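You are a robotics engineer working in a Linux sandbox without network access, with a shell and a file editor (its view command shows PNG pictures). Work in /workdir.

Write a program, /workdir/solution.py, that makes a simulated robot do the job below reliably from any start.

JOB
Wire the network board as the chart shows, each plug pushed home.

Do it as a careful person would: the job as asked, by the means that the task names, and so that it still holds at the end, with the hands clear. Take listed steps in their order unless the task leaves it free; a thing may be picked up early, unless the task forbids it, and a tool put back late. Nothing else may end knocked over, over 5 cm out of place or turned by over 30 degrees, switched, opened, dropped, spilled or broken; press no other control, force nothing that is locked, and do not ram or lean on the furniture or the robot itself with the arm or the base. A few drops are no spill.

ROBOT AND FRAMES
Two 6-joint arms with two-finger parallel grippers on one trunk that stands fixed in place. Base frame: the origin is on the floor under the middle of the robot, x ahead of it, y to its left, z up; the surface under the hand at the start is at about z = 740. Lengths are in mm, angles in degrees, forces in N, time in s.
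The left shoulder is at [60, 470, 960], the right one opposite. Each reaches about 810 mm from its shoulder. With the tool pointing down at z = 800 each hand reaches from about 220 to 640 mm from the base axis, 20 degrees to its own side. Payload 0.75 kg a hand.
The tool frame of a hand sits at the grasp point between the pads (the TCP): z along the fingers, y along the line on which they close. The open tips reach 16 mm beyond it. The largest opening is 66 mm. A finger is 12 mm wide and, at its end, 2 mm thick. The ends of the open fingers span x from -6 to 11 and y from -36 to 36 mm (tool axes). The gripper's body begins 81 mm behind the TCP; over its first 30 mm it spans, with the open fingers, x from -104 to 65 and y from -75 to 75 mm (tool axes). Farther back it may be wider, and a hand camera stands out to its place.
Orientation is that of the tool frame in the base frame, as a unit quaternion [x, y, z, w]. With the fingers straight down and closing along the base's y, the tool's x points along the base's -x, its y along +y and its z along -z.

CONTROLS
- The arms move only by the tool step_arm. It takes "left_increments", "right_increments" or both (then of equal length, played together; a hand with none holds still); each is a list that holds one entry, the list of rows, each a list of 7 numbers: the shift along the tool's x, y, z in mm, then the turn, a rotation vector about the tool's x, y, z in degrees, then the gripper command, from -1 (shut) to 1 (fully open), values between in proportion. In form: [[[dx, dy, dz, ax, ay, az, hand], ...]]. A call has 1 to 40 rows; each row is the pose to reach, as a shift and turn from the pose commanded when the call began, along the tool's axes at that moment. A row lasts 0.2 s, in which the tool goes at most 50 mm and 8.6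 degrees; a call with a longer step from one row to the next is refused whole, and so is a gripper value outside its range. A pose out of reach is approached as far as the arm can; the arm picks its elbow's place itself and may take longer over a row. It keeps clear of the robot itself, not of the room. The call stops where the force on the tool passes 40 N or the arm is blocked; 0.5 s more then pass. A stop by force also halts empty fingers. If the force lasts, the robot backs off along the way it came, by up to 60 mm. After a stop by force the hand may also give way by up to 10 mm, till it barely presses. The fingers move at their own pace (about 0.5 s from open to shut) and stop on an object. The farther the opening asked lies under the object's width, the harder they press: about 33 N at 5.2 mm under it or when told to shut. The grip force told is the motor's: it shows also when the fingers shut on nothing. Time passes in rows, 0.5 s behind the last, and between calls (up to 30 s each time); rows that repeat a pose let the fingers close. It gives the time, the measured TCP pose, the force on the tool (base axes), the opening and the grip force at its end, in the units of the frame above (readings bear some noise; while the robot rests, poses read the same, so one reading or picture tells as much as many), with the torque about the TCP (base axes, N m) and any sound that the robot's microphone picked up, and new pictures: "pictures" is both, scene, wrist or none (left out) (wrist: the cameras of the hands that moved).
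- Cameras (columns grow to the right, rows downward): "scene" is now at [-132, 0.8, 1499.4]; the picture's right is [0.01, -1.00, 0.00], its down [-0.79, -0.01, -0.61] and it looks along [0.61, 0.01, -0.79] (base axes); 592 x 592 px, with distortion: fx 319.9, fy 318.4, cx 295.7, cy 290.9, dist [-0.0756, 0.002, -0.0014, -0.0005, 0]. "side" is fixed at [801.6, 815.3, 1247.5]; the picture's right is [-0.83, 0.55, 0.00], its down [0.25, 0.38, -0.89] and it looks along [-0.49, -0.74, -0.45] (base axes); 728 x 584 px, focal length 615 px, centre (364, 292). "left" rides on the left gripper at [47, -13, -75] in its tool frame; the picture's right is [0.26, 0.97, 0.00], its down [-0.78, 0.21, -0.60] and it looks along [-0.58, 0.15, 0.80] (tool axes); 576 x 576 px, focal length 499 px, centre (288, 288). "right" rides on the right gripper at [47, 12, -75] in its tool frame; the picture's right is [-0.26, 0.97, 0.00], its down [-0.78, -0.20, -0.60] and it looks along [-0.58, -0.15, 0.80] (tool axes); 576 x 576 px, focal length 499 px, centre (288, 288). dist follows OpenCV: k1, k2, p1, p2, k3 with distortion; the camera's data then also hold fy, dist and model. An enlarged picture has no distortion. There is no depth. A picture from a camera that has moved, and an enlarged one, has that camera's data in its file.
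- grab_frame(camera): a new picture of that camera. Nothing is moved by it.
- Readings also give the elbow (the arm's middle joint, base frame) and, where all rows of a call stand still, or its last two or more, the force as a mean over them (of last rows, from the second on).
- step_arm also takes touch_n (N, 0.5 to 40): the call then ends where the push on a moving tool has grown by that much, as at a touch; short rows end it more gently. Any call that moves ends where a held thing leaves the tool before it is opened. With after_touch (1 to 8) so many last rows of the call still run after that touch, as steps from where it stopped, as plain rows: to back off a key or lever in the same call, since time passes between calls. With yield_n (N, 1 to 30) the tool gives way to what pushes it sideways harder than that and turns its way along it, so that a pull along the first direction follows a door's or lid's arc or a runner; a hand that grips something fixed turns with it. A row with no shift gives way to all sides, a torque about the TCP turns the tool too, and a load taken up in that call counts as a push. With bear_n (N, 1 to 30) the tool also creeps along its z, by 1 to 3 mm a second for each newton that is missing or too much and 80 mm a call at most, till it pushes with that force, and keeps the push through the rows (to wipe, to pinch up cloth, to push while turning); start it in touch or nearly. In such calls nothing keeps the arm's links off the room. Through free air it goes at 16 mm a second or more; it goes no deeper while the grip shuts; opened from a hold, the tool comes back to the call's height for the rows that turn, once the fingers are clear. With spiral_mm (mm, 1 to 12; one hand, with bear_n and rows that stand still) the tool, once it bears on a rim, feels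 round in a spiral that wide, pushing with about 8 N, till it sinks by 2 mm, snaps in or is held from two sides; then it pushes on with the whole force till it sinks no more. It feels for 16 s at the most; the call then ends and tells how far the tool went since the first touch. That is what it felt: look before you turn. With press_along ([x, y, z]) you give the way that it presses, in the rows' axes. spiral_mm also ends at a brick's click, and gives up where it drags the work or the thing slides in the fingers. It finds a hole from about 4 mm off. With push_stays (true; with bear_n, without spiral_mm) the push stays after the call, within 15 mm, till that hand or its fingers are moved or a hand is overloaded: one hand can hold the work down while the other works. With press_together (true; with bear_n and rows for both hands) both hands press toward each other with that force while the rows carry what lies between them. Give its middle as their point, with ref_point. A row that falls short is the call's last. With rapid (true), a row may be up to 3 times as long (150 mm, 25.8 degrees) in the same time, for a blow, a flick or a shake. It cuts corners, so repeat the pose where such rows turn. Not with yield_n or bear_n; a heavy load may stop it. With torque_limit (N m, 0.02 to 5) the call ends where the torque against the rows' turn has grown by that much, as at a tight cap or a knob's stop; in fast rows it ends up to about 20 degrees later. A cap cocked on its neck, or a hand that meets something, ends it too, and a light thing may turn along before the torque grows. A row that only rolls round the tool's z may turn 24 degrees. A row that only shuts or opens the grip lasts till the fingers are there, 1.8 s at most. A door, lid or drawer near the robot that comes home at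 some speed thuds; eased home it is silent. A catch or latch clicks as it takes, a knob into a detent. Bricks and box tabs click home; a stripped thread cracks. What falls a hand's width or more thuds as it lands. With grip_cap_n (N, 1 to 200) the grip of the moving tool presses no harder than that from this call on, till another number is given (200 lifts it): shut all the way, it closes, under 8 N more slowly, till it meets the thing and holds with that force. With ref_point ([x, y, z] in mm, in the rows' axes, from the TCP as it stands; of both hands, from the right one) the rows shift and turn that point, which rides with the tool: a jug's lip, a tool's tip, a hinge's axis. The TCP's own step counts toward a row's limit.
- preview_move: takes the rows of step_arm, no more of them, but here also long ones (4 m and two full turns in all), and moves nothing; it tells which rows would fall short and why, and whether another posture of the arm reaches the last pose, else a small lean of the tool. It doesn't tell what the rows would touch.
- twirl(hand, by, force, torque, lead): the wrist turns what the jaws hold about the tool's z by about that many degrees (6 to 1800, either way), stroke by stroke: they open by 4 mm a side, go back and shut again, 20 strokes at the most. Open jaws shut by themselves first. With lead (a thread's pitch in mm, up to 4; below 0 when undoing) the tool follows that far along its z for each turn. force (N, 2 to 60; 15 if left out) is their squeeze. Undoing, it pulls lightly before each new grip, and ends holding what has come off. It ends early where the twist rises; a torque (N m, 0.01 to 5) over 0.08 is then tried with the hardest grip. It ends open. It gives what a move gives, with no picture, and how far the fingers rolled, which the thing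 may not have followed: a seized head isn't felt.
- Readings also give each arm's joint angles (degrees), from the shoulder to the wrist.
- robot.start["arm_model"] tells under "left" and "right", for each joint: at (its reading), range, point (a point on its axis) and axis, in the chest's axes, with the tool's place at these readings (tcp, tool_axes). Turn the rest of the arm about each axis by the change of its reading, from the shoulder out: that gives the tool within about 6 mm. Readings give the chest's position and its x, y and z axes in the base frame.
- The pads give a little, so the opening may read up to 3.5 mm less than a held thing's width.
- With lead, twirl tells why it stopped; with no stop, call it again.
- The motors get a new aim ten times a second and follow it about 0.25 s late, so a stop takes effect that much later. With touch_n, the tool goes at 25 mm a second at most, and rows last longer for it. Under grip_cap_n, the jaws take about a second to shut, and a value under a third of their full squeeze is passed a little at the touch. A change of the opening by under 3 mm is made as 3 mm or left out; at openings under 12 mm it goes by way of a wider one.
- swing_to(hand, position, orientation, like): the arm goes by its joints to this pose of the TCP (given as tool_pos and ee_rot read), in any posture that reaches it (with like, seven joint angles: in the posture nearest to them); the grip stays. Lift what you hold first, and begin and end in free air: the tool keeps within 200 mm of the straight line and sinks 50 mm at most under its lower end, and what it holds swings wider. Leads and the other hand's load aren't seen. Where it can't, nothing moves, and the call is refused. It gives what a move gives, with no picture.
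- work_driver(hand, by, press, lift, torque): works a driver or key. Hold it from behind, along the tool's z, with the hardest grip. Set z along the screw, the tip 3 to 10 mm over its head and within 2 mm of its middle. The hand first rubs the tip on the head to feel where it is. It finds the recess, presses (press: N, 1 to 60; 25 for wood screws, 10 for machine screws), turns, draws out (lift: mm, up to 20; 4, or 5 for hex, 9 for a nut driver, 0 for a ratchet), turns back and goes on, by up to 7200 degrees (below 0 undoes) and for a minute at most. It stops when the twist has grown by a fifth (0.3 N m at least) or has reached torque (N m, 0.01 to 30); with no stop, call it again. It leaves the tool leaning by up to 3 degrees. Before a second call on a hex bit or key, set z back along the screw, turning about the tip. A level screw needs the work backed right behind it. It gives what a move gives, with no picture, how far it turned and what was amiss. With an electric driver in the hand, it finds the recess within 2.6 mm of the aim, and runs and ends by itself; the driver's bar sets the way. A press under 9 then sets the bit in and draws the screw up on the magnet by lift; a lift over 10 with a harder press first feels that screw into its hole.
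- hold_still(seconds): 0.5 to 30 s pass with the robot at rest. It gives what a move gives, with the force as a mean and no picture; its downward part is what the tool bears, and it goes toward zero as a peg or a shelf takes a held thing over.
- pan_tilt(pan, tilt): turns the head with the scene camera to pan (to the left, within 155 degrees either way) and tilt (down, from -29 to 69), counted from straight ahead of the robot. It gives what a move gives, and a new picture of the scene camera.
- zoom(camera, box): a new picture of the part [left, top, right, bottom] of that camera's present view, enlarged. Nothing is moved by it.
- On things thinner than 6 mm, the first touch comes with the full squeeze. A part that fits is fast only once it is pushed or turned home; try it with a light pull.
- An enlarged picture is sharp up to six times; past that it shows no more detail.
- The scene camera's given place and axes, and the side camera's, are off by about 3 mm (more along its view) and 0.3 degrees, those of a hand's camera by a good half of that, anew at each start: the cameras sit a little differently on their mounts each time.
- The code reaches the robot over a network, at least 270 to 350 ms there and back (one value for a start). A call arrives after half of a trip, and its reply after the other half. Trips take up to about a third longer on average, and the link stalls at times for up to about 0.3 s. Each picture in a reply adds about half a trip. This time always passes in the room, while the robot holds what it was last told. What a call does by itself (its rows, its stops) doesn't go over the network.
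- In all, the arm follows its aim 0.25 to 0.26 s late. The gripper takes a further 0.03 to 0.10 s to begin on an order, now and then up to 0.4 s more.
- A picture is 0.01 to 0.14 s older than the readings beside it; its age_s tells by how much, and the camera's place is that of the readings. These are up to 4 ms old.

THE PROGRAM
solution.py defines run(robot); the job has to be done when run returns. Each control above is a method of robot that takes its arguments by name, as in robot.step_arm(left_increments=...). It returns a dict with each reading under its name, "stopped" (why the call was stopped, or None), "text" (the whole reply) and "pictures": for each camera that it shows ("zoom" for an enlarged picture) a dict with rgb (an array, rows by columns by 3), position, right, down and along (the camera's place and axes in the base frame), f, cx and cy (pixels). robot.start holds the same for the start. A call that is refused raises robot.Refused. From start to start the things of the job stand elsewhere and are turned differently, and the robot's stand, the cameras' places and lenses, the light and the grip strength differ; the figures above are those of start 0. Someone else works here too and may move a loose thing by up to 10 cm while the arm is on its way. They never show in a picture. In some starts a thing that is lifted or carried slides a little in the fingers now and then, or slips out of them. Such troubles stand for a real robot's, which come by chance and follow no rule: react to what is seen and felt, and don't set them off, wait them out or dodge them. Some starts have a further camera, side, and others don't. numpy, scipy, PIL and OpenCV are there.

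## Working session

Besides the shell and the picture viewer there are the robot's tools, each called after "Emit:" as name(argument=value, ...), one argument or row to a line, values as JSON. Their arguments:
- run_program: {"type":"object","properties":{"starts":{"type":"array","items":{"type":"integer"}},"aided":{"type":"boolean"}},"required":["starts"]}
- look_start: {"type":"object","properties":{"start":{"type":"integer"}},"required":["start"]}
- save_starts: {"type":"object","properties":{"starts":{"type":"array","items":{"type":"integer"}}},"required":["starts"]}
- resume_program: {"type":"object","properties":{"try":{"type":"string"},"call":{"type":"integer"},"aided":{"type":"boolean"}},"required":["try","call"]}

Start 0 reads:
time_s: 0.0
left_tool_pos: [312.8, 327.0, 1011.6]
left_ee_rot: [0.001, 1.0, 0.004, -0.007]
left_force: [1.1, -1.1, -0.6]
left_ft_torque: [-0.01, -0.01, 0.02]
left_opening: 65.9
left_gripper_force: 0.1
left_joint angles: [29.5, -11.4, 0.0, 111.9, 0.0, 80.5, 29.4]
left_elbow: [58.9, 470.8, 1265.9]
right_tool_pos: [348.4, -44.7, 972.8]
right_ee_rot: [-0.003, 1.0, -0.011, -0.007]
right_force: [-0.2, 0.1, -1.0]
right_ft_torque: [0.06, 0.0, -0.01]
right_opening: 65.9
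right_gripper_force: 0.0
right_joint angles: [55.8, 34.5, 0.0, 55.7, 0.0, 91.3, 55.4]
right_elbow: [183.1, -289.0, 1174.0]
chest position: [-0.0, 0.0, 960.2]
chest axes: [[1.0, 0.0, 0.0], [0.0, 1.0, 0.0], [0.0, 0.0, 1.0]]
head pan, tilt: [0.6, 52.1]
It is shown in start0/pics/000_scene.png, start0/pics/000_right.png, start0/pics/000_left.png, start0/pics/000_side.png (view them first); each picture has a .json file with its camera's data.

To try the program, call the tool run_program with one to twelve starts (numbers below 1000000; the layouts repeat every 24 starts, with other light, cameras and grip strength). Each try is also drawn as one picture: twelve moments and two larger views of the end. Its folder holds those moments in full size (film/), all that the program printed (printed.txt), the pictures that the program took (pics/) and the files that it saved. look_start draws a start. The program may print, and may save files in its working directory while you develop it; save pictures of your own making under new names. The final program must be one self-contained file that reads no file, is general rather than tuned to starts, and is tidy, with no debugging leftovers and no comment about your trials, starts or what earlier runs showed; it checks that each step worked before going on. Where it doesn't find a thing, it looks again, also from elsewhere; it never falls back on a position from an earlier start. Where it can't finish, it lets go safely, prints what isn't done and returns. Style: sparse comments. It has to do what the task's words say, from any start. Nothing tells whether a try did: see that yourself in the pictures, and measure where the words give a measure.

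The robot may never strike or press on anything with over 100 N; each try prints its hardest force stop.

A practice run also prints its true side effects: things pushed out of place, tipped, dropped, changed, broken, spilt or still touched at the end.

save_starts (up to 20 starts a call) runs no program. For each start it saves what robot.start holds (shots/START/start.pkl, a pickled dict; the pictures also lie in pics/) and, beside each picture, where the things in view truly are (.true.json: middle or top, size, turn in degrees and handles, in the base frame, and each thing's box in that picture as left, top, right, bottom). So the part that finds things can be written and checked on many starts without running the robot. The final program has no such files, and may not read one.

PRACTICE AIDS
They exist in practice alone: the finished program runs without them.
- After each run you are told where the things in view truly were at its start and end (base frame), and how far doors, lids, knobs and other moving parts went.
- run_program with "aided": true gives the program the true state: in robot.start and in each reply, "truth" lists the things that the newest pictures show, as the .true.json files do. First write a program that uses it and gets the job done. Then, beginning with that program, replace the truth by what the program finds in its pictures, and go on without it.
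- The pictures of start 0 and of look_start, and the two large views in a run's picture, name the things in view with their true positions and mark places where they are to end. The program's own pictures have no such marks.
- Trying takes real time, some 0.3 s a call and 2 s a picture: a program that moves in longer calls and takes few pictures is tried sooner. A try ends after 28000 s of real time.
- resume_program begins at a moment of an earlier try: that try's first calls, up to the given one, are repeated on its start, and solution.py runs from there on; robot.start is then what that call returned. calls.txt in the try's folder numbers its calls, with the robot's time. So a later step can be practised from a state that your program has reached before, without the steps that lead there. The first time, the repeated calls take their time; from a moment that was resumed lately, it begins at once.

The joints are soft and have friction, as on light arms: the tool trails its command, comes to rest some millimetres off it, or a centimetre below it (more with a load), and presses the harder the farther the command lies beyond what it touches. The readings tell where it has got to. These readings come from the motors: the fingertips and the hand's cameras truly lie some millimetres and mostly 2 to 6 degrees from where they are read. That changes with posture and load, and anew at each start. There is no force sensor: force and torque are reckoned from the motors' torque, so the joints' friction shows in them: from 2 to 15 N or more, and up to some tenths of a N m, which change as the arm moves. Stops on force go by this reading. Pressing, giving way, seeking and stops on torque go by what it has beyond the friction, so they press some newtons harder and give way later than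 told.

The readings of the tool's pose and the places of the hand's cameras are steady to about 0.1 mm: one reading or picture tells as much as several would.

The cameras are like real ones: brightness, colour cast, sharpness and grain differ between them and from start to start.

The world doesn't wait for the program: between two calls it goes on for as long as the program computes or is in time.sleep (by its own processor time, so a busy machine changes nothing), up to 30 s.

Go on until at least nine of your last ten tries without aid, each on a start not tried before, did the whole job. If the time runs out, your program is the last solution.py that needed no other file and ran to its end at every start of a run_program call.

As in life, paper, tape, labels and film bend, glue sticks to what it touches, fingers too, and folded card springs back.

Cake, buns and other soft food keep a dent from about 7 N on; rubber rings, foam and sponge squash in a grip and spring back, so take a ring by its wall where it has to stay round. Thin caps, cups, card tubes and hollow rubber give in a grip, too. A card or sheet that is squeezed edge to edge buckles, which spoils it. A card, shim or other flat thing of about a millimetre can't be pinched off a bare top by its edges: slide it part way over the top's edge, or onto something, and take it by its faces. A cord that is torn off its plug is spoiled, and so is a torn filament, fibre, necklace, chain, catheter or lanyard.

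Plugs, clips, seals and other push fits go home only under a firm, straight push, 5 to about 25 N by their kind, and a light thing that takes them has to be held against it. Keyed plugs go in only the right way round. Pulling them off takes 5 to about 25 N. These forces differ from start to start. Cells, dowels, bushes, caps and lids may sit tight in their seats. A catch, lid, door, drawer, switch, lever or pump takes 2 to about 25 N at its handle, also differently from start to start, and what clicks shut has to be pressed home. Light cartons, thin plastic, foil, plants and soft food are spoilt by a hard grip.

```bash
cd /workdir; ls -laR . | head -50; cat start0/pics/*.json; nproc; free -g; python3 --version
```

```text
.:
total 16
drwxr-xr-x  4 agent agent 4096 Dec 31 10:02 .
drwxr-xr-x 22 root  root  4096 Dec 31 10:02 ..
drwxr-xr-x  2 agent agent 4096 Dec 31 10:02 pics
drwxr-xr-x  3 agent agent 4096 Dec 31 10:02 start0

./pics:
total 8
drwxr-xr-x 2 agent agent 4096 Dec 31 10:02 .
drwxr-xr-x 4 agent agent 4096 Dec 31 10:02 ..

./start0:
total 12
drwxr-xr-x 3 agent agent 4096 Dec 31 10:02 .
drwxr-xr-x 4 agent agent 4096 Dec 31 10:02 ..
drwxr-xr-x 2 agent agent 4096 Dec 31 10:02 pics

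./start0/pics:
total 1924
drwxr-xr-x 2 agent agent   4096 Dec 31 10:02 .
drwxr-xr-x 3 agent agent   4096 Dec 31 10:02 ..
-rw-r--r-- 1 agent agent    195 Jan  1  1970 000_left.json
-rw-r--r-- 1 agent agent 494472 Jan  1  1970 000_left.png
-rw-r--r-- 1 agent agent    198 Jan  1  1970 000_right.json
-rw-r--r-- 1 agent agent 369253 Jan  1  1970 000_right.png
-rw-r--r-- 1 agent agent    274 Jan  1  1970 000_scene.json
-rw-r--r-- 1 agent agent 457438 Jan  1  1970 000_scene.png
-rw-r--r-- 1 agent agent    193 Jan  1  1970 000_side.json
-rw-r--r-- 1 agent agent 614757 Jan  1  1970 000_side.png
{"position": [266.1, 314.4, 1088.0], "right": [-0.254, 0.9671, 0.0109], "down": [0.7837, 0.1992, 0.5884], "along": [0.5669, 0.1581, -0.8085], "f": 498.6, "cx": 288.0, "cy": 288.0, "age_s": 0.042}{"position": [301.6, -30.7, 1049.1], "right": [0.2502, 0.9679, -0.0246], "down": [0.7845, -0.1878, 0.5911], "along": [0.5674, -0.1672, -0.8063], "f": 498.6, "cx": 288.0, "cy": 288.0, "age_s": 0.044}{"position": [-132.0, 0.8, 1499.4], "right": [0.0108, -0.9999, 0.0], "down": [-0.7887, -0.0085, -0.6147], "along": [0.6146, 0.0067, -0.7888], "f": 319.9, "cx": 295.7, "cy": 290.9, "fy": 318.4, "dist": [-0.0756, 0.002, -0.0014, -0.0005, 0], "model": "radial", "age_s": 0.035}{"position": [801.6, 815.3, 1247.5], "right": [-0.8341, 0.5516, 0.0], "down": [0.25, 0.378, -0.8914], "along": [-0.4917, -0.7436, -0.4532], "f": 614.8, "cx": 364.0, "cy": 292.0, "age_s": 0.092}2
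               total        used        free      shared  buff/cache   available
Mem:               3           0           3           0           0           3
Swap:              0           0           0
Python 3.13.15
```

View /workdir/start0/pics/000_scene.png

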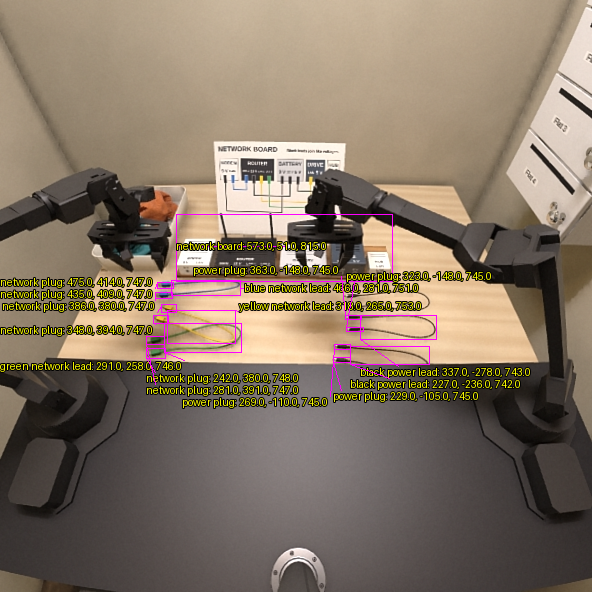

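View /workdir/start0/pics/000_right.png

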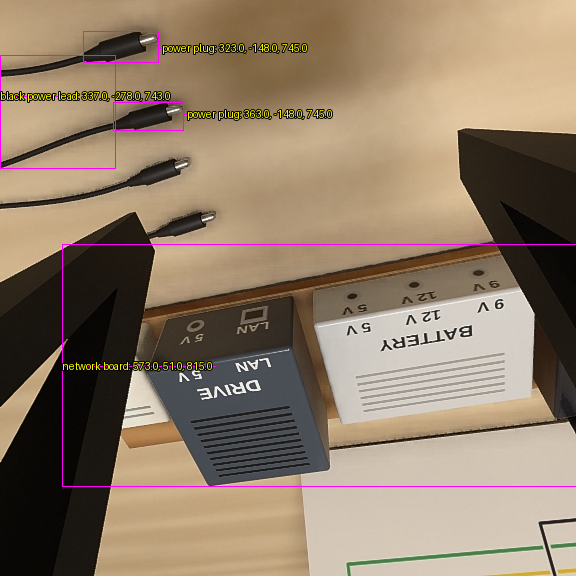

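View /workdir/start0/pics/000_left.png

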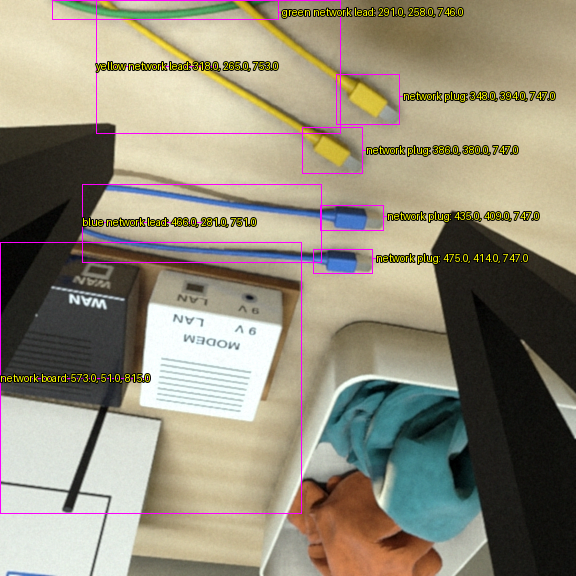

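View /workdir/start0/pics/000_side.png

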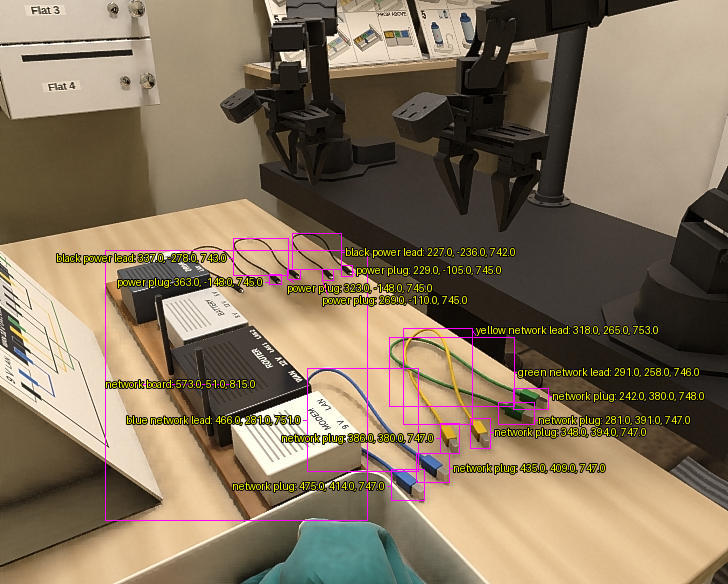

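Emit:
save_starts(
  starts=[0,1,2,3,4,5,6,7,8,9,10,11],
)

```text
shots/0: start.pkl, pics/000_scene.true.json, pics/000_right.true.json, pics/000_left.true.json, pics/000_side.true.json
shots/1: start.pkl, pics/000_scene.true.json, pics/000_right.true.json, pics/000_left.true.json, pics/000_side.true.json
shots/2: start.pkl, pics/000_scene.true.json, pics/000_right.true.json, pics/000_left.true.json, pics/000_side.true.json
shots/3: start.pkl, pics/000_scene.true.json, pics/000_right.true.json, pics/000_left.true.json, pics/000_side.true.json
shots/4: start.pkl, pics/000_scene.true.json, pics/000_right.true.json, pics/000_left.true.json, pics/000_side.true.json
shots/5: start.pkl, pics/000_scene.true.json, pics/000_right.true.json, pics/000_left.true.json, pics/000_side.true.json
shots/6: start.pkl, pics/000_scene.true.json, pics/000_right.true.json, pics/000_left.true.json, pics/000_side.true.json
shots/7: start.pkl, pics/000_scene.true.json, pics/000_right.true.json, pics/000_left.true.json, pics/000_side.true.json
shots/8: start.pkl, pics/000_scene.true.json, pics/000_right.true.json, pics/000_left.true.json, pics/000_side.true.json
shots/9: start.pkl, pics/000_scene.true.json, pics/000_right.true.json, pics/000_left.true.json, pics/000_side.true.json
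shots/10: start.pkl, pics/000_scene.true.json, pics/000_right.true.json, pics/000_left.true.json, pics/000_side.true.json
shots/11: start.pkl, pics/000_scene.true.json, pics/000_right.true.json, pics/000_left.true.json, pics/000_side.true.json
```

```bash
cd /workdir; ls -R shots | head -40; python3 -c "import cv2, scipy, numpy, PIL; print(cv2.__version__, scipy.__version__, numpy.__version__, PIL.__version__)"; pip list 2>/dev/null
```

```text
shots:
0
1
10
11
2
3
4
5
6
7
8
9

shots/0:
pics
start.pkl

shots/0/pics:
000_left.json
000_left.png
000_left.true.json
000_right.json
000_right.png
000_right.true.json
000_scene.json
000_scene.png
000_scene.true.json
000_side.json
000_side.png
000_side.true.json

shots/1:
pics
start.pkl

shots/1/pics:
000_left.json
000_left.png
000_left.true.json
4.12.0 1.16.1 2.3.5 12.3.0
```

Emit:
save_starts(
  starts=[12,13,14,15,16,17,18,19,20,21,22,23],
)

```text
shots/12: start.pkl, pics/000_scene.true.json, pics/000_right.true.json, pics/000_left.true.json, pics/000_side.true.json
shots/13: start.pkl, pics/000_scene.true.json, pics/000_right.true.json, pics/000_left.true.json, pics/000_side.true.json
shots/14: start.pkl, pics/000_scene.true.json, pics/000_right.true.json, pics/000_left.true.json, pics/000_side.true.json
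shots/15: start.pkl, pics/000_scene.true.json, pics/000_right.true.json, pics/000_left.true.json, pics/000_side.true.json
shots/16: start.pkl, pics/000_scene.true.json, pics/000_right.true.json, pics/000_left.true.json, pics/000_side.true.json
shots/17: start.pkl, pics/000_scene.true.json, pics/000_right.true.json, pics/000_left.true.json, pics/000_side.true.json
shots/18: start.pkl, pics/000_scene.true.json, pics/000_right.true.json, pics/000_left.true.json, pics/000_side.true.json
shots/19: start.pkl, pics/000_scene.true.json, pics/000_right.true.json, pics/000_left.true.json, pics/000_side.true.json
shots/20: start.pkl, pics/000_scene.true.json, pics/000_right.true.json, pics/000_left.true.json, pics/000_side.true.json
shots/21: start.pkl, pics/000_scene.true.json, pics/000_right.true.json, pics/000_left.true.json, pics/000_side.true.json
shots/22: start.pkl, pics/000_scene.true.json, pics/000_right.true.json, pics/000_left.true.json, pics/000_side.true.json
shots/23: start.pkl, pics/000_scene.true.json, pics/000_right.true.json, pics/000_left.true.json, pics/000_side.true.json
```

```bash
cd /workdir; cat shots/0/pics/000_scene.true.json; echo; python3 -c "
import pickle
d=pickle.load(open('shots/0/start.pkl','rb'))
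for k,v in d.items():
    if k=='pictures':
        for c,p in v.items(): print(c,{a:(b if a!='rgb' else b.shape) for a,b in p.items()})
    else: print(k,':',v)
"
```

```text
{"time_s": 0.0, "things": [{"name": "network board", "centre": [573.0, 51.0, 815.0], "size": [670.0, 140.0, 150.0], "yaw": -91.0, "tilt": 0, "foot_top_z": [740.0, 890.0], "box": [176, 214, 392, 281]}, {"name": "blue network lead", "centre": [466.0, 281.0, 751.0], "corners": [[438.0, 388.0, 748.0], [455.0, 189.0, 764.0], [484.0, 189.0, 747.0], [477.0, 392.0, 747.0]], "top_z": 769.0, "box": [171, 280, 240, 295]}, {"name": "network plug", "centre": [435.0, 409.0, 747.0], "size": [15.0, 13.0, 48.0], "yaw": 36.0, "tilt": 90, "foot_top_z": [740.0, 755.0], "box": [155, 292, 172, 298]}, {"name": "network plug", "centre": [475.0, 414.0, 747.0], "size": [15.0, 13.0, 48.0], "yaw": 30.0, "tilt": 90, "foot_top_z": [740.0, 755.0], "box": [157, 282, 173, 288]}, {"name": "yellow network lead", "centre": [318.0, 265.0, 753.0], "corners": [[268.0, 187.0, 768.0], [294.0, 176.0, 749.0], [378.0, 360.0, 747.0], [340.0, 373.0, 748.0]], "top_z": 775.0, "box": [167, 310, 235, 343]}, {"name": "network plug", "centre": [348.0, 394.0, 747.0], "size": [15.0, 13.0, 48.0], "yaw": 10.0, "tilt": 90, "foot_top_z": [740.0, 755.0], "box": [153, 315, 168, 323]}, {"name": "network plug", "centre": [386.0, 380.0, 747.0], "size": [15.0, 13.0, 48.0], "yaw": 1.0, "tilt": 90, "foot_top_z": [740.0, 755.0], "box": [161, 304, 176, 312]}, {"name": "green network lead", "centre": [291.0, 258.0, 746.0], "corners": [[248.0, 359.0, 748.0], [286.0, 167.0, 747.0], [326.0, 174.0, 742.0], [287.0, 370.0, 747.0]], "top_z": 749.0, "box": [164, 323, 241, 352]}, {"name": "network plug", "centre": [242.0, 380.0, 748.0], "size": [15.0, 13.0, 48.0], "yaw": 46.0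, "tilt": 90, "foot_top_z": [740.0, 755.0], "box": [146, 348, 165, 358]}, {"name": "network plug", "centre": [281.0, 391.0, 747.0], "size": [15.0, 13.0, 48.0], "yaw": 49.0, "tilt": 90, "foot_top_z": [740.0, 755.0], "box": [146, 336, 164, 344]}, {"name": "black power lead", "centre": [337.0, -278.0, 743.0], "corners": [[308.0, -363.0, 742.0], [348.0, -369.0, 742.0], [363.0, -168.0, 745.0], [323.0, -168.0, 745.0]], "top_z": 745.0, "box": [360, 315, 436, 339]}, {"name": "power plug", "centre": [323.0, -148.0, 745.0], "size": [11.0, 11.0, 45.0], "yaw": 0.0, "tilt": 90, "foot_top_z": [738.0, 753.0], "box": [346, 327, 363, 331]}, {"name": "power plug", "centre": [363.0, -148.0, 745.0], "size": [11.0, 11.0, 45.0], "yaw": 0.0, "tilt": 90, "foot_top_z": [738.0, 753.0], "box": [345, 315, 361, 319]}, {"name": "black power lead", "centre": [227.0, -236.0, 742.0], "corners": [[188.0, -317.0, 741.0], [227.0, -328.0, 742.0], [266.0, -131.0, 745.0], [227.0, -126.0, 745.0]], "top_z": 745.0, "box": [350, 346, 429, 364]}, {"name": "power plug", "centre": [229.0, -105.0, 745.0], "size": [11.0, 11.0, 45.0], "yaw": -7.0, "tilt": 90, "foot_top_z": [738.0, 753.0], "box": [333, 357, 350, 362]}, {"name": "power plug", "centre": [269.0, -110.0, 745.0], "size": [11.0, 11.0, 45.0], "yaw": -7.0, "tilt": 90, "foot_top_z": [738.0, 753.0], "box": [334, 344, 350, 349]}]}
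stopped : None
text : time_s: 0.0
left_tool_pos: [312.8, 327.0, 1011.6]
left_ee_rot: [0.001, 1.0, 0.004, -0.007]
left_force: [1.1, -1.1, -0.6]
left_ft_torque: [-0.01, -0.01, 0.02]
left_opening: 65.9
left_gripper_force: 0.1
left_joint angles: [29.5, -11.4, 0.0, 111.9, 0.0, 80.5, 29.4]
left_elbow: [58.9, 470.8, 1265.9]
right_tool_pos: [348.4, -44.7, 972.8]
right_ee_rot: [-0.003, 1.0, -0.011, -0.007]
right_force: [-0.2, 0.1, -1.0]
right_ft_torque: [0.06, 0.0, -0.01]
right_opening: 65.9
right_gripper_force: 0.0
right_joint angles: [55.8, 34.5, 0.0, 55.7, 0.0, 91.3, 55.4]
right_elbow: [183.1, -289.0, 1174.0]
chest position: [-0.0, 0.0, 960.2]
chest axes: [[1.0, 0.0, 0.0], [0.0, 1.0, 0.0], [0.0, 0.0, 1.0]]
head pan, tilt: [0.6, 52.1]
time_s : 0.0
left_tool_pos : [312.8, 327.0, 1011.6]
left_ee_rot : [0.001, 1.0, 0.004, -0.007]
left_force : [1.1, -1.1, -0.6]
left_ft_torque : [-0.01, -0.01, 0.02]
left_opening : 65.9
left_gripper_force : 0.1
left_joint angles : [29.5, -11.4, 0.0, 111.9, 0.0, 80.5, 29.4]
left_elbow : [58.9, 470.8, 1265.9]
right_tool_pos : [348.4, -44.7, 972.8]
right_ee_rot : [-0.003, 1.0, -0.011, -0.007]
right_force : [-0.2, 0.1, -1.0]
right_ft_torque : [0.06, 0.0, -0.01]
right_opening : 65.9
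right_gripper_force : 0.0
right_joint angles : [55.8, 34.5, 0.0, 55.7, 0.0, 91.3, 55.4]
right_elbow : [183.1, -289.0, 1174.0]
chest position : [-0.0, 0.0, 960.2]
chest axes : [[1.0, 0.0, 0.0], [0.0, 1.0, 0.0], [0.0, 0.0, 1.0]]
head pan, tilt : [0.6, 52.1]
scene {'position': array([-1.3200e+02,  8.0000e-01,  1.4994e+03]), 'right': array([ 0.0108, -0.9999,  0.    ]), 'down': array([-0.7887, -0.0085, -0.6147]), 'along': array([ 0.6146,  0.0067, -0.7888]), 'f': 319.9, 'cx': 295.7, 'cy': 290.9, 'fy': 318.4, 'dist': array([-0.0756,  0.002 , -0.0014, -0.0005,  0.    ]), 'model': 'radial', 'age_s': 0.035, 'rgb': (592, 592, 3)}
right {'position': array([ 301.6,  -30.7, 1049.1]), 'right': array([ 0.2502,  0.9679, -0.0246]), 'down': array([ 0.7845, -0.1878,  0.5911]), 'along': array([ 0.5674, -0.1672, -0.8063]), 'f': 498.6, 'cx': 288.0, 'cy': 288.0, 'age_s': 0.044, 'rgb': (576, 576, 3)}
left {'position': array([ 266.1,  314.4, 1088. ]), 'right': array([-0.254 ,  0.9671,  0.0109]), 'down': array([0.7837, 0.1992, 0.5884]), 'along': array([ 0.5669,  0.1581, -0.8085]), 'f': 498.6, 'cx': 288.0, 'cy': 288.0, 'age_s': 0.042, 'rgb': (576, 576, 3)}
side {'position': array([ 801.6,  815.3, 1247.5]), 'right': array([-0.8341,  0.5516,  0.    ]), 'down': array([ 0.25  ,  0.378 , -0.8914]), 'along': array([-0.4917, -0.7436, -0.4532]), 'f': 614.8, 'cx': 364.0, 'cy': 292.0, 'age_s': 0.092, 'rgb': (584, 728, 3)}
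arm_model : {'left': {'at': [29.53, -11.43, 0.01, 111.93, -0.03, 80.5, 29.4], 'range': [[-175.0, 175.0], [-104.0, 70.0], [0.0, 0.0], [2.0, 178.0], [-175.0, 175.0], [-105.0, 126.0], [-175.0, 175.0]], 'point': [[60.0, 470.0, -48.0], [60.0, 470.0, 0.0], [60.0, 470.0, 0.0], [59.0, 470.5, 305.9], [230.1, 373.6, 269.4], [315.7, 325.2, 251.2], [314.1, 326.1, 146.5]], 'axis': [[0.0, 0.0, -1.0], [0.4929, 0.8701, 0.0], [0.0, 0.0, 0.0], [0.4929, 0.8701, 0.0], [-0.8555, 0.4846, 0.1822], [0.493, 0.8701, 0.0005], [0.015, -0.009, 0.9998]], 'slides': [False, False, False, False, False, False, False], 'tcp': [312.8, 327.0, 51.5], 'tool_axes': [[-0.9999, 0.0015, 0.0142], [0.0016, 1.0, 0.009], [-0.0142, 0.009, -0.9999]]}, 'right': {'at': [55.84, 34.46, 0.0, 55.74, 0.03, 91.29, 55.44], 'range': [[-175.0, 175.0], [-104.0, 70.0], [0.0, 0.0], [2.0, 178.0], [-175.0, 175.0], [-105.0, 126.0], [-175.0, 175.0]], 'point': [[60.0, -470.0, -48.1], [60.0, -470.0, 0.0], [60.0, -470.0, 0.0], [182.9, -288.9, 213.6], [295.2, -123.4, 212.9], [351.4, -40.7, 212.6], [349.8, -42.9, 107.9]], 'axis': [[0.0, 0.0, 1.0], [-0.8275, 0.5615, 0.0], [0.0, 0.0, 0.0], [-0.8275, 0.5615, 0.0], [0.5615, 0.8274, -0.0036], [-0.8275, 0.5615, 0.0005], [-0.0151, -0.0213, -0.9997]], 'slides': [False, False, False, False, False, False, False], 'tcp': [348.4, -44.9, 12.9], 'tool_axes': [[-0.9999, -0.006, 0.0144], [-0.0063, 0.9998, -0.0212], [-0.0143, -0.0213, -0.9997]]}}
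```

```bash
cd /workdir; mkdir -p tmp; cat > tmp/ov.py <<'E'
import pickle, json, numpy as np, cv2
ims=[]
for s in range(24):
    d=pickle.load(open(f'shots/{s}/start.pkl','rb'))
    t=json.load(open(f'shots/{s}/pics/000_scene.true.json'))['things']
    b=[x for x in t if x['name']=='network board']
    p=d['pictures']
    print(s,b[0]['centre'] if b else None,b[0]['yaw'] if b else None,b[0]['size'] if b else None,b[0]['foot_top_z'] if b else None,list(p),p['scene']['rgb'].shape,p['scene']['f'],p['scene']['position'],p['left']['f'],p['left']['rgb'].shape,p['right']['f'], 'dist' in p['left'], d['left_tool_pos'],d['right_tool_pos'],d['chest position'], sorted(set(x['name'] for x in t)-{'network board','network plug','power plug'}))
    ims.append(cv2.resize(p['scene']['rgb'][100:420,60:540],None,fx=1.3,fy=1.3))
for k in range(2):
    g=np.vstack([np.hstack(ims[k*12+r*3:k*12+r*3+3]) for r in range(4)])
    cv2.imwrite(f'tmp/ov{k}.png',g[:,:,::-1])
E
python3 tmp/ov.py
```

```text
0 [573.0, 51.0, 815.0] -91.0 [670.0, 140.0, 150.0] [740.0, 890.0] ['scene', 'right', 'left', 'side'] (592, 592, 3) 319.9 [-1.3200e+02  8.0000e-01  1.4994e+03] 498.6 (576, 576, 3) 498.6 False [312.8, 327.0, 1011.6] [348.4, -44.7, 972.8] [-0.0, 0.0, 960.2] ['black power lead', 'blue network lead', 'green network lead', 'yellow network lead']
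1 [591.0, 61.0, 815.0] -91.0 [670.0, 140.0, 150.0] [740.0, 890.0] ['scene', 'right', 'left', 'side'] (592, 592, 3) 311.1 [-1.2400e+02  3.0000e-01  1.5121e+03] 498.6 (576, 576, 3) 498.6 False [339.1, 300.7, 1067.7] [348.9, -33.7, 973.2] [-0.1, 0.0, 959.9] ['black power lead', 'blue network lead', 'green network lead', 'yellow network lead']
2 [578.0, 64.0, 815.0] -91.0 [670.0, 140.0, 150.0] [740.0, 890.0] ['scene', 'right', 'left', 'side'] (592, 592, 3) 331.8 [-131.6    2.3 1500. ] 498.6 (576, 576, 3) 498.6 False [405.4, 308.6, 999.3] [281.3, -64.4, 1057.0] [-0.0, 0.1, 960.1] ['black power lead', 'blue network lead', 'green network lead', 'yellow network lead']
3 [576.0, 62.0, 815.0] -87.0 [670.0, 140.0, 150.0] [740.0, 890.0] ['scene', 'right', 'left', 'side'] (592, 592, 3) 331.0 [-137.2   -1.6 1493. ] 498.6 (576, 576, 3) 498.6 False [336.2, 249.7, 1055.6] [281.0, -65.1, 1059.5] [-0.1, 0.1, 960.0] ['black power lead', 'blue network lead', 'green network lead', 'yellow network lead']
4 [584.0, -21.0, 815.0] -92.0 [670.0, 140.0, 150.0] [740.0, 890.0] ['scene', 'right', 'left', 'side'] (592, 592, 3) 360.8 [-127.   -0. 1507.] 498.6 (576, 576, 3) 498.6 False [400.1, 311.5, 1062.4] [341.5, -85.1, 974.1] [0.1, -0.1, 960.1] ['black power lead', 'blue network lead', 'green network lead', 'yellow network lead']
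5 [596.0, 49.0, 815.0] -92.0 [670.0, 140.0, 150.0] [740.0, 890.0] ['scene', 'right', 'left', 'side'] (592, 592, 3) 326.2 [-131.4    6.2 1500.5] 498.6 (576, 576, 3) 498.6 False [454.4, 388.5, 1007.7] [346.9, -56.9, 973.6] [0.0, -0.2, 960.1] ['black power lead', 'blue network lead', 'green network lead', 'yellow network lead']
6 [560.0, -21.0, 815.0] -89.0 [670.0, 140.0, 150.0] [740.0, 890.0] ['scene', 'right', 'left', 'side'] (592, 592, 3) 341.5 [-137.4   -1.8 1492.8] 498.6 (576, 576, 3) 498.6 False [322.6, 267.4, 1105.4] [282.1, -58.3, 1061.2] [-0.1, 0.2, 960.0] ['black power lead', 'blue network lead', 'green network lead', 'yellow network lead']
7 [580.0, -76.0, 815.0] -89.0 [670.0, 140.0, 150.0] [740.0, 890.0] ['scene', 'right', 'left', 'side'] (592, 592, 3) 300.6 [-132.1    6.4 1499.6] 498.6 (576, 576, 3) 498.6 False [300.0, 188.1, 1082.7] [270.9, -100.8, 1080.6] [0.1, 0.1, 960.0] ['black power lead', 'blue network lead', 'green network lead', 'yellow network lead']
8 [575.0, 40.0, 815.0] -94.0 [670.0, 140.0, 150.0] [740.0, 890.0] ['scene', 'right', 'left', 'side'] (592, 592, 3) 305.4 [-130.5   -3.8 1501.6] 498.6 (576, 576, 3) 498.6 False [290.4, 203.2, 1105.8] [345.4, -68.8, 1002.9] [0.1, -0.0, 960.1] ['black power lead', 'blue network lead', 'green network lead', 'yellow network lead']
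9 [578.0, 52.0, 815.0] -86.0 [670.0, 140.0, 150.0] [740.0, 890.0] ['scene', 'right', 'left', 'side'] (592, 592, 3) 305.5 [-125.2    2.7 1510. ] 498.6 (576, 576, 3) 498.6 False [353.2, 319.1, 1092.1] [284.4, -46.2, 1040.9] [0.2, 0.0, 959.9] ['black power lead', 'blue network lead', 'green network lead', 'yellow network lead']
10 [573.0, 53.0, 815.0] -95.0 [670.0, 140.0, 150.0] [740.0, 890.0] ['scene', 'right', 'left', 'side'] (592, 592, 3) 305.1 [-125.    -4.8 1510.5] 498.6 (576, 576, 3) 498.6 False [357.1, 216.0, 1021.3] [346.6, -60.5, 1004.4] [-0.1, -0.0, 959.9] ['black power lead', 'blue network lead', 'green network lead', 'yellow network lead']
11 [575.0, -58.0, 815.0] -89.0 [670.0, 140.0, 150.0] [740.0, 890.0] ['scene', 'right', 'left', 'side'] (592, 592, 3) 322.5 [-130.8   -3.6 1501.2] 498.6 (576, 576, 3) 498.6 False [432.3, 250.9, 1000.7] [327.2, -132.2, 1001.5] [0.1, -0.1, 960.0] ['black power lead', 'blue network lead', 'green network lead', 'yellow network lead']
12 [522.0, -46.0, 815.0] -95.0 [670.0, 140.0, 150.0] [740.0, 890.0] ['scene', 'right', 'left', 'side'] (592, 592, 3) 316.1 [-141.8    3.1 1488.2] 498.6 (576, 576, 3) 498.6 False [337.5, 247.1, 1067.8] [337.5, -101.4, 975.6] [0.1, 0.0, 960.2] ['black power lead', 'blue network lead', 'green network lead', 'yellow network lead']
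13 [571.0, -55.0, 815.0] -96.0 [670.0, 140.0, 150.0] [740.0, 890.0] ['scene', 'right', 'left', 'side'] (592, 592, 3) 309.4 [-128.4   -2.9 1504.6] 498.6 (576, 576, 3) 498.6 False [342.3, 241.6, 1066.4] [334.0, -112.6, 976.0] [0.2, -0.0, 960.0] ['black power lead', 'blue network lead', 'green network lead', 'yellow network lead']
14 [599.0, 21.0, 815.0] -90.0 [670.0, 140.0, 150.0] [740.0, 890.0] ['scene', 'right', 'left', 'side'] (592, 592, 3) 314.2 [-128.2    6.4 1505.2] 498.6 (576, 576, 3) 498.6 False [330.0, 257.0, 1064.7] [280.9, -66.9, 1053.3] [0.1, 0.1, 960.1] ['black power lead', 'blue network lead', 'green network lead', 'yellow network lead']
15 [584.0, -40.0, 815.0] -92.0 [670.0, 140.0, 150.0] [740.0, 890.0] ['scene', 'right', 'left', 'side'] (592, 592, 3) 326.2 [-136.6   -6.2 1494. ] 498.6 (576, 576, 3) 498.6 False [295.2, 196.5, 1100.2] [339.4, -93.0, 974.0] [-0.1, 0.0, 959.8] ['black power lead', 'blue network lead', 'green network lead', 'yellow network lead']
16 [574.0, -10.0, 815.0] -95.0 [670.0, 140.0, 150.0] [740.0, 890.0] ['scene', 'right', 'left', 'side'] (592, 592, 3) 308.5 [-1.3370e+02  2.0000e-01  1.4971e+03] 498.6 (576, 576, 3) 498.6 False [342.3, 240.5, 1089.1] [345.8, -61.2, 973.2] [-0.0, -0.0, 960.2] ['black power lead', 'blue network lead', 'green network lead', 'yellow network lead']
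17 [584.0, -7.0, 815.0] -94.0 [670.0, 140.0, 150.0] [740.0, 890.0] ['scene', 'right', 'left', 'side'] (592, 592, 3) 303.8 [-1.246e+02  5.000e-01  1.511e+03] 498.6 (576, 576, 3) 498.6 False [411.6, 357.1, 1009.2] [284.6, -38.3, 1056.1] [0.1, 0.1, 960.1] ['black power lead', 'blue network lead', 'green network lead', 'yellow network lead']
18 [587.0, 27.0, 815.0] -90.0 [670.0, 140.0, 150.0] [740.0, 890.0] ['scene', 'right', 'left', 'side'] (592, 592, 3) 351.6 [-1.3870e+02  1.1000e+00  1.4913e+03] 498.6 (576, 576, 3) 498.6 False [328.8, 259.4, 1066.6] [343.7, -74.2, 994.9] [0.0, 0.2, 959.9] ['black power lead', 'blue network lead', 'green network lead', 'yellow network lead']
19 [579.0, -26.0, 815.0] -96.0 [670.0, 140.0, 150.0] [740.0, 890.0] ['scene', 'right', 'left', 'side'] (592, 592, 3) 316.7 [-130.5   -7.9 1502.1] 498.6 (576, 576, 3) 498.6 False [307.7, 175.4, 1070.6] [278.1, -76.7, 1057.5] [0.1, -0.1, 960.0] ['black power lead', 'blue network lead', 'green network lead', 'yellow network lead']
20 [575.0, 44.0, 815.0] -87.0 [670.0, 140.0, 150.0] [740.0, 890.0] ['scene', 'right', 'left', 'side'] (592, 592, 3) 313.2 [-144.1   -2.7 1486. ] 498.6 (576, 576, 3) 498.6 False [340.2, 351.0, 1087.1] [350.6, -17.5, 973.0] [-0.1, -0.1, 960.0] ['black power lead', 'blue network lead', 'green network lead', 'yellow network lead']
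21 [551.0, -83.0, 815.0] -91.0 [670.0, 140.0, 150.0] [740.0, 890.0] ['scene', 'right', 'left', 'side'] (592, 592, 3) 354.3 [-136.2   -7.7 1494.6] 498.6 (576, 576, 3) 498.6 False [304.8, 180.3, 1097.2] [333.6, -115.1, 1046.5] [0.1, -0.0, 959.9] ['black power lead', 'blue network lead', 'green network lead', 'yellow network lead']
22 [631.0, 67.0, 815.0] -92.0 [670.0, 140.0, 150.0] [740.0, 890.0] ['scene', 'right', 'left', 'side'] (592, 592, 3) 338.4 [-129.     4.1 1503.8] 498.6 (576, 576, 3) 498.6 False [339.9, 329.9, 1000.7] [287.3, -12.0, 1037.2] [0.0, 0.1, 960.0] ['black power lead', 'blue network lead', 'green network lead', 'yellow network lead']
23 [583.0, -32.0, 815.0] -89.0 [670.0, 140.0, 150.0] [740.0, 890.0] ['scene', 'right', 'left', 'side'] (592, 592, 3) 352.0 [-128.    -1.6 1505.1] 498.6 (576, 576, 3) 498.6 False [363.1, 207.8, 1013.8] [343.2, -77.7, 974.3] [-0.0, -0.2, 959.9] ['black power lead', 'blue network lead', 'green network lead', 'yellow network lead']
```

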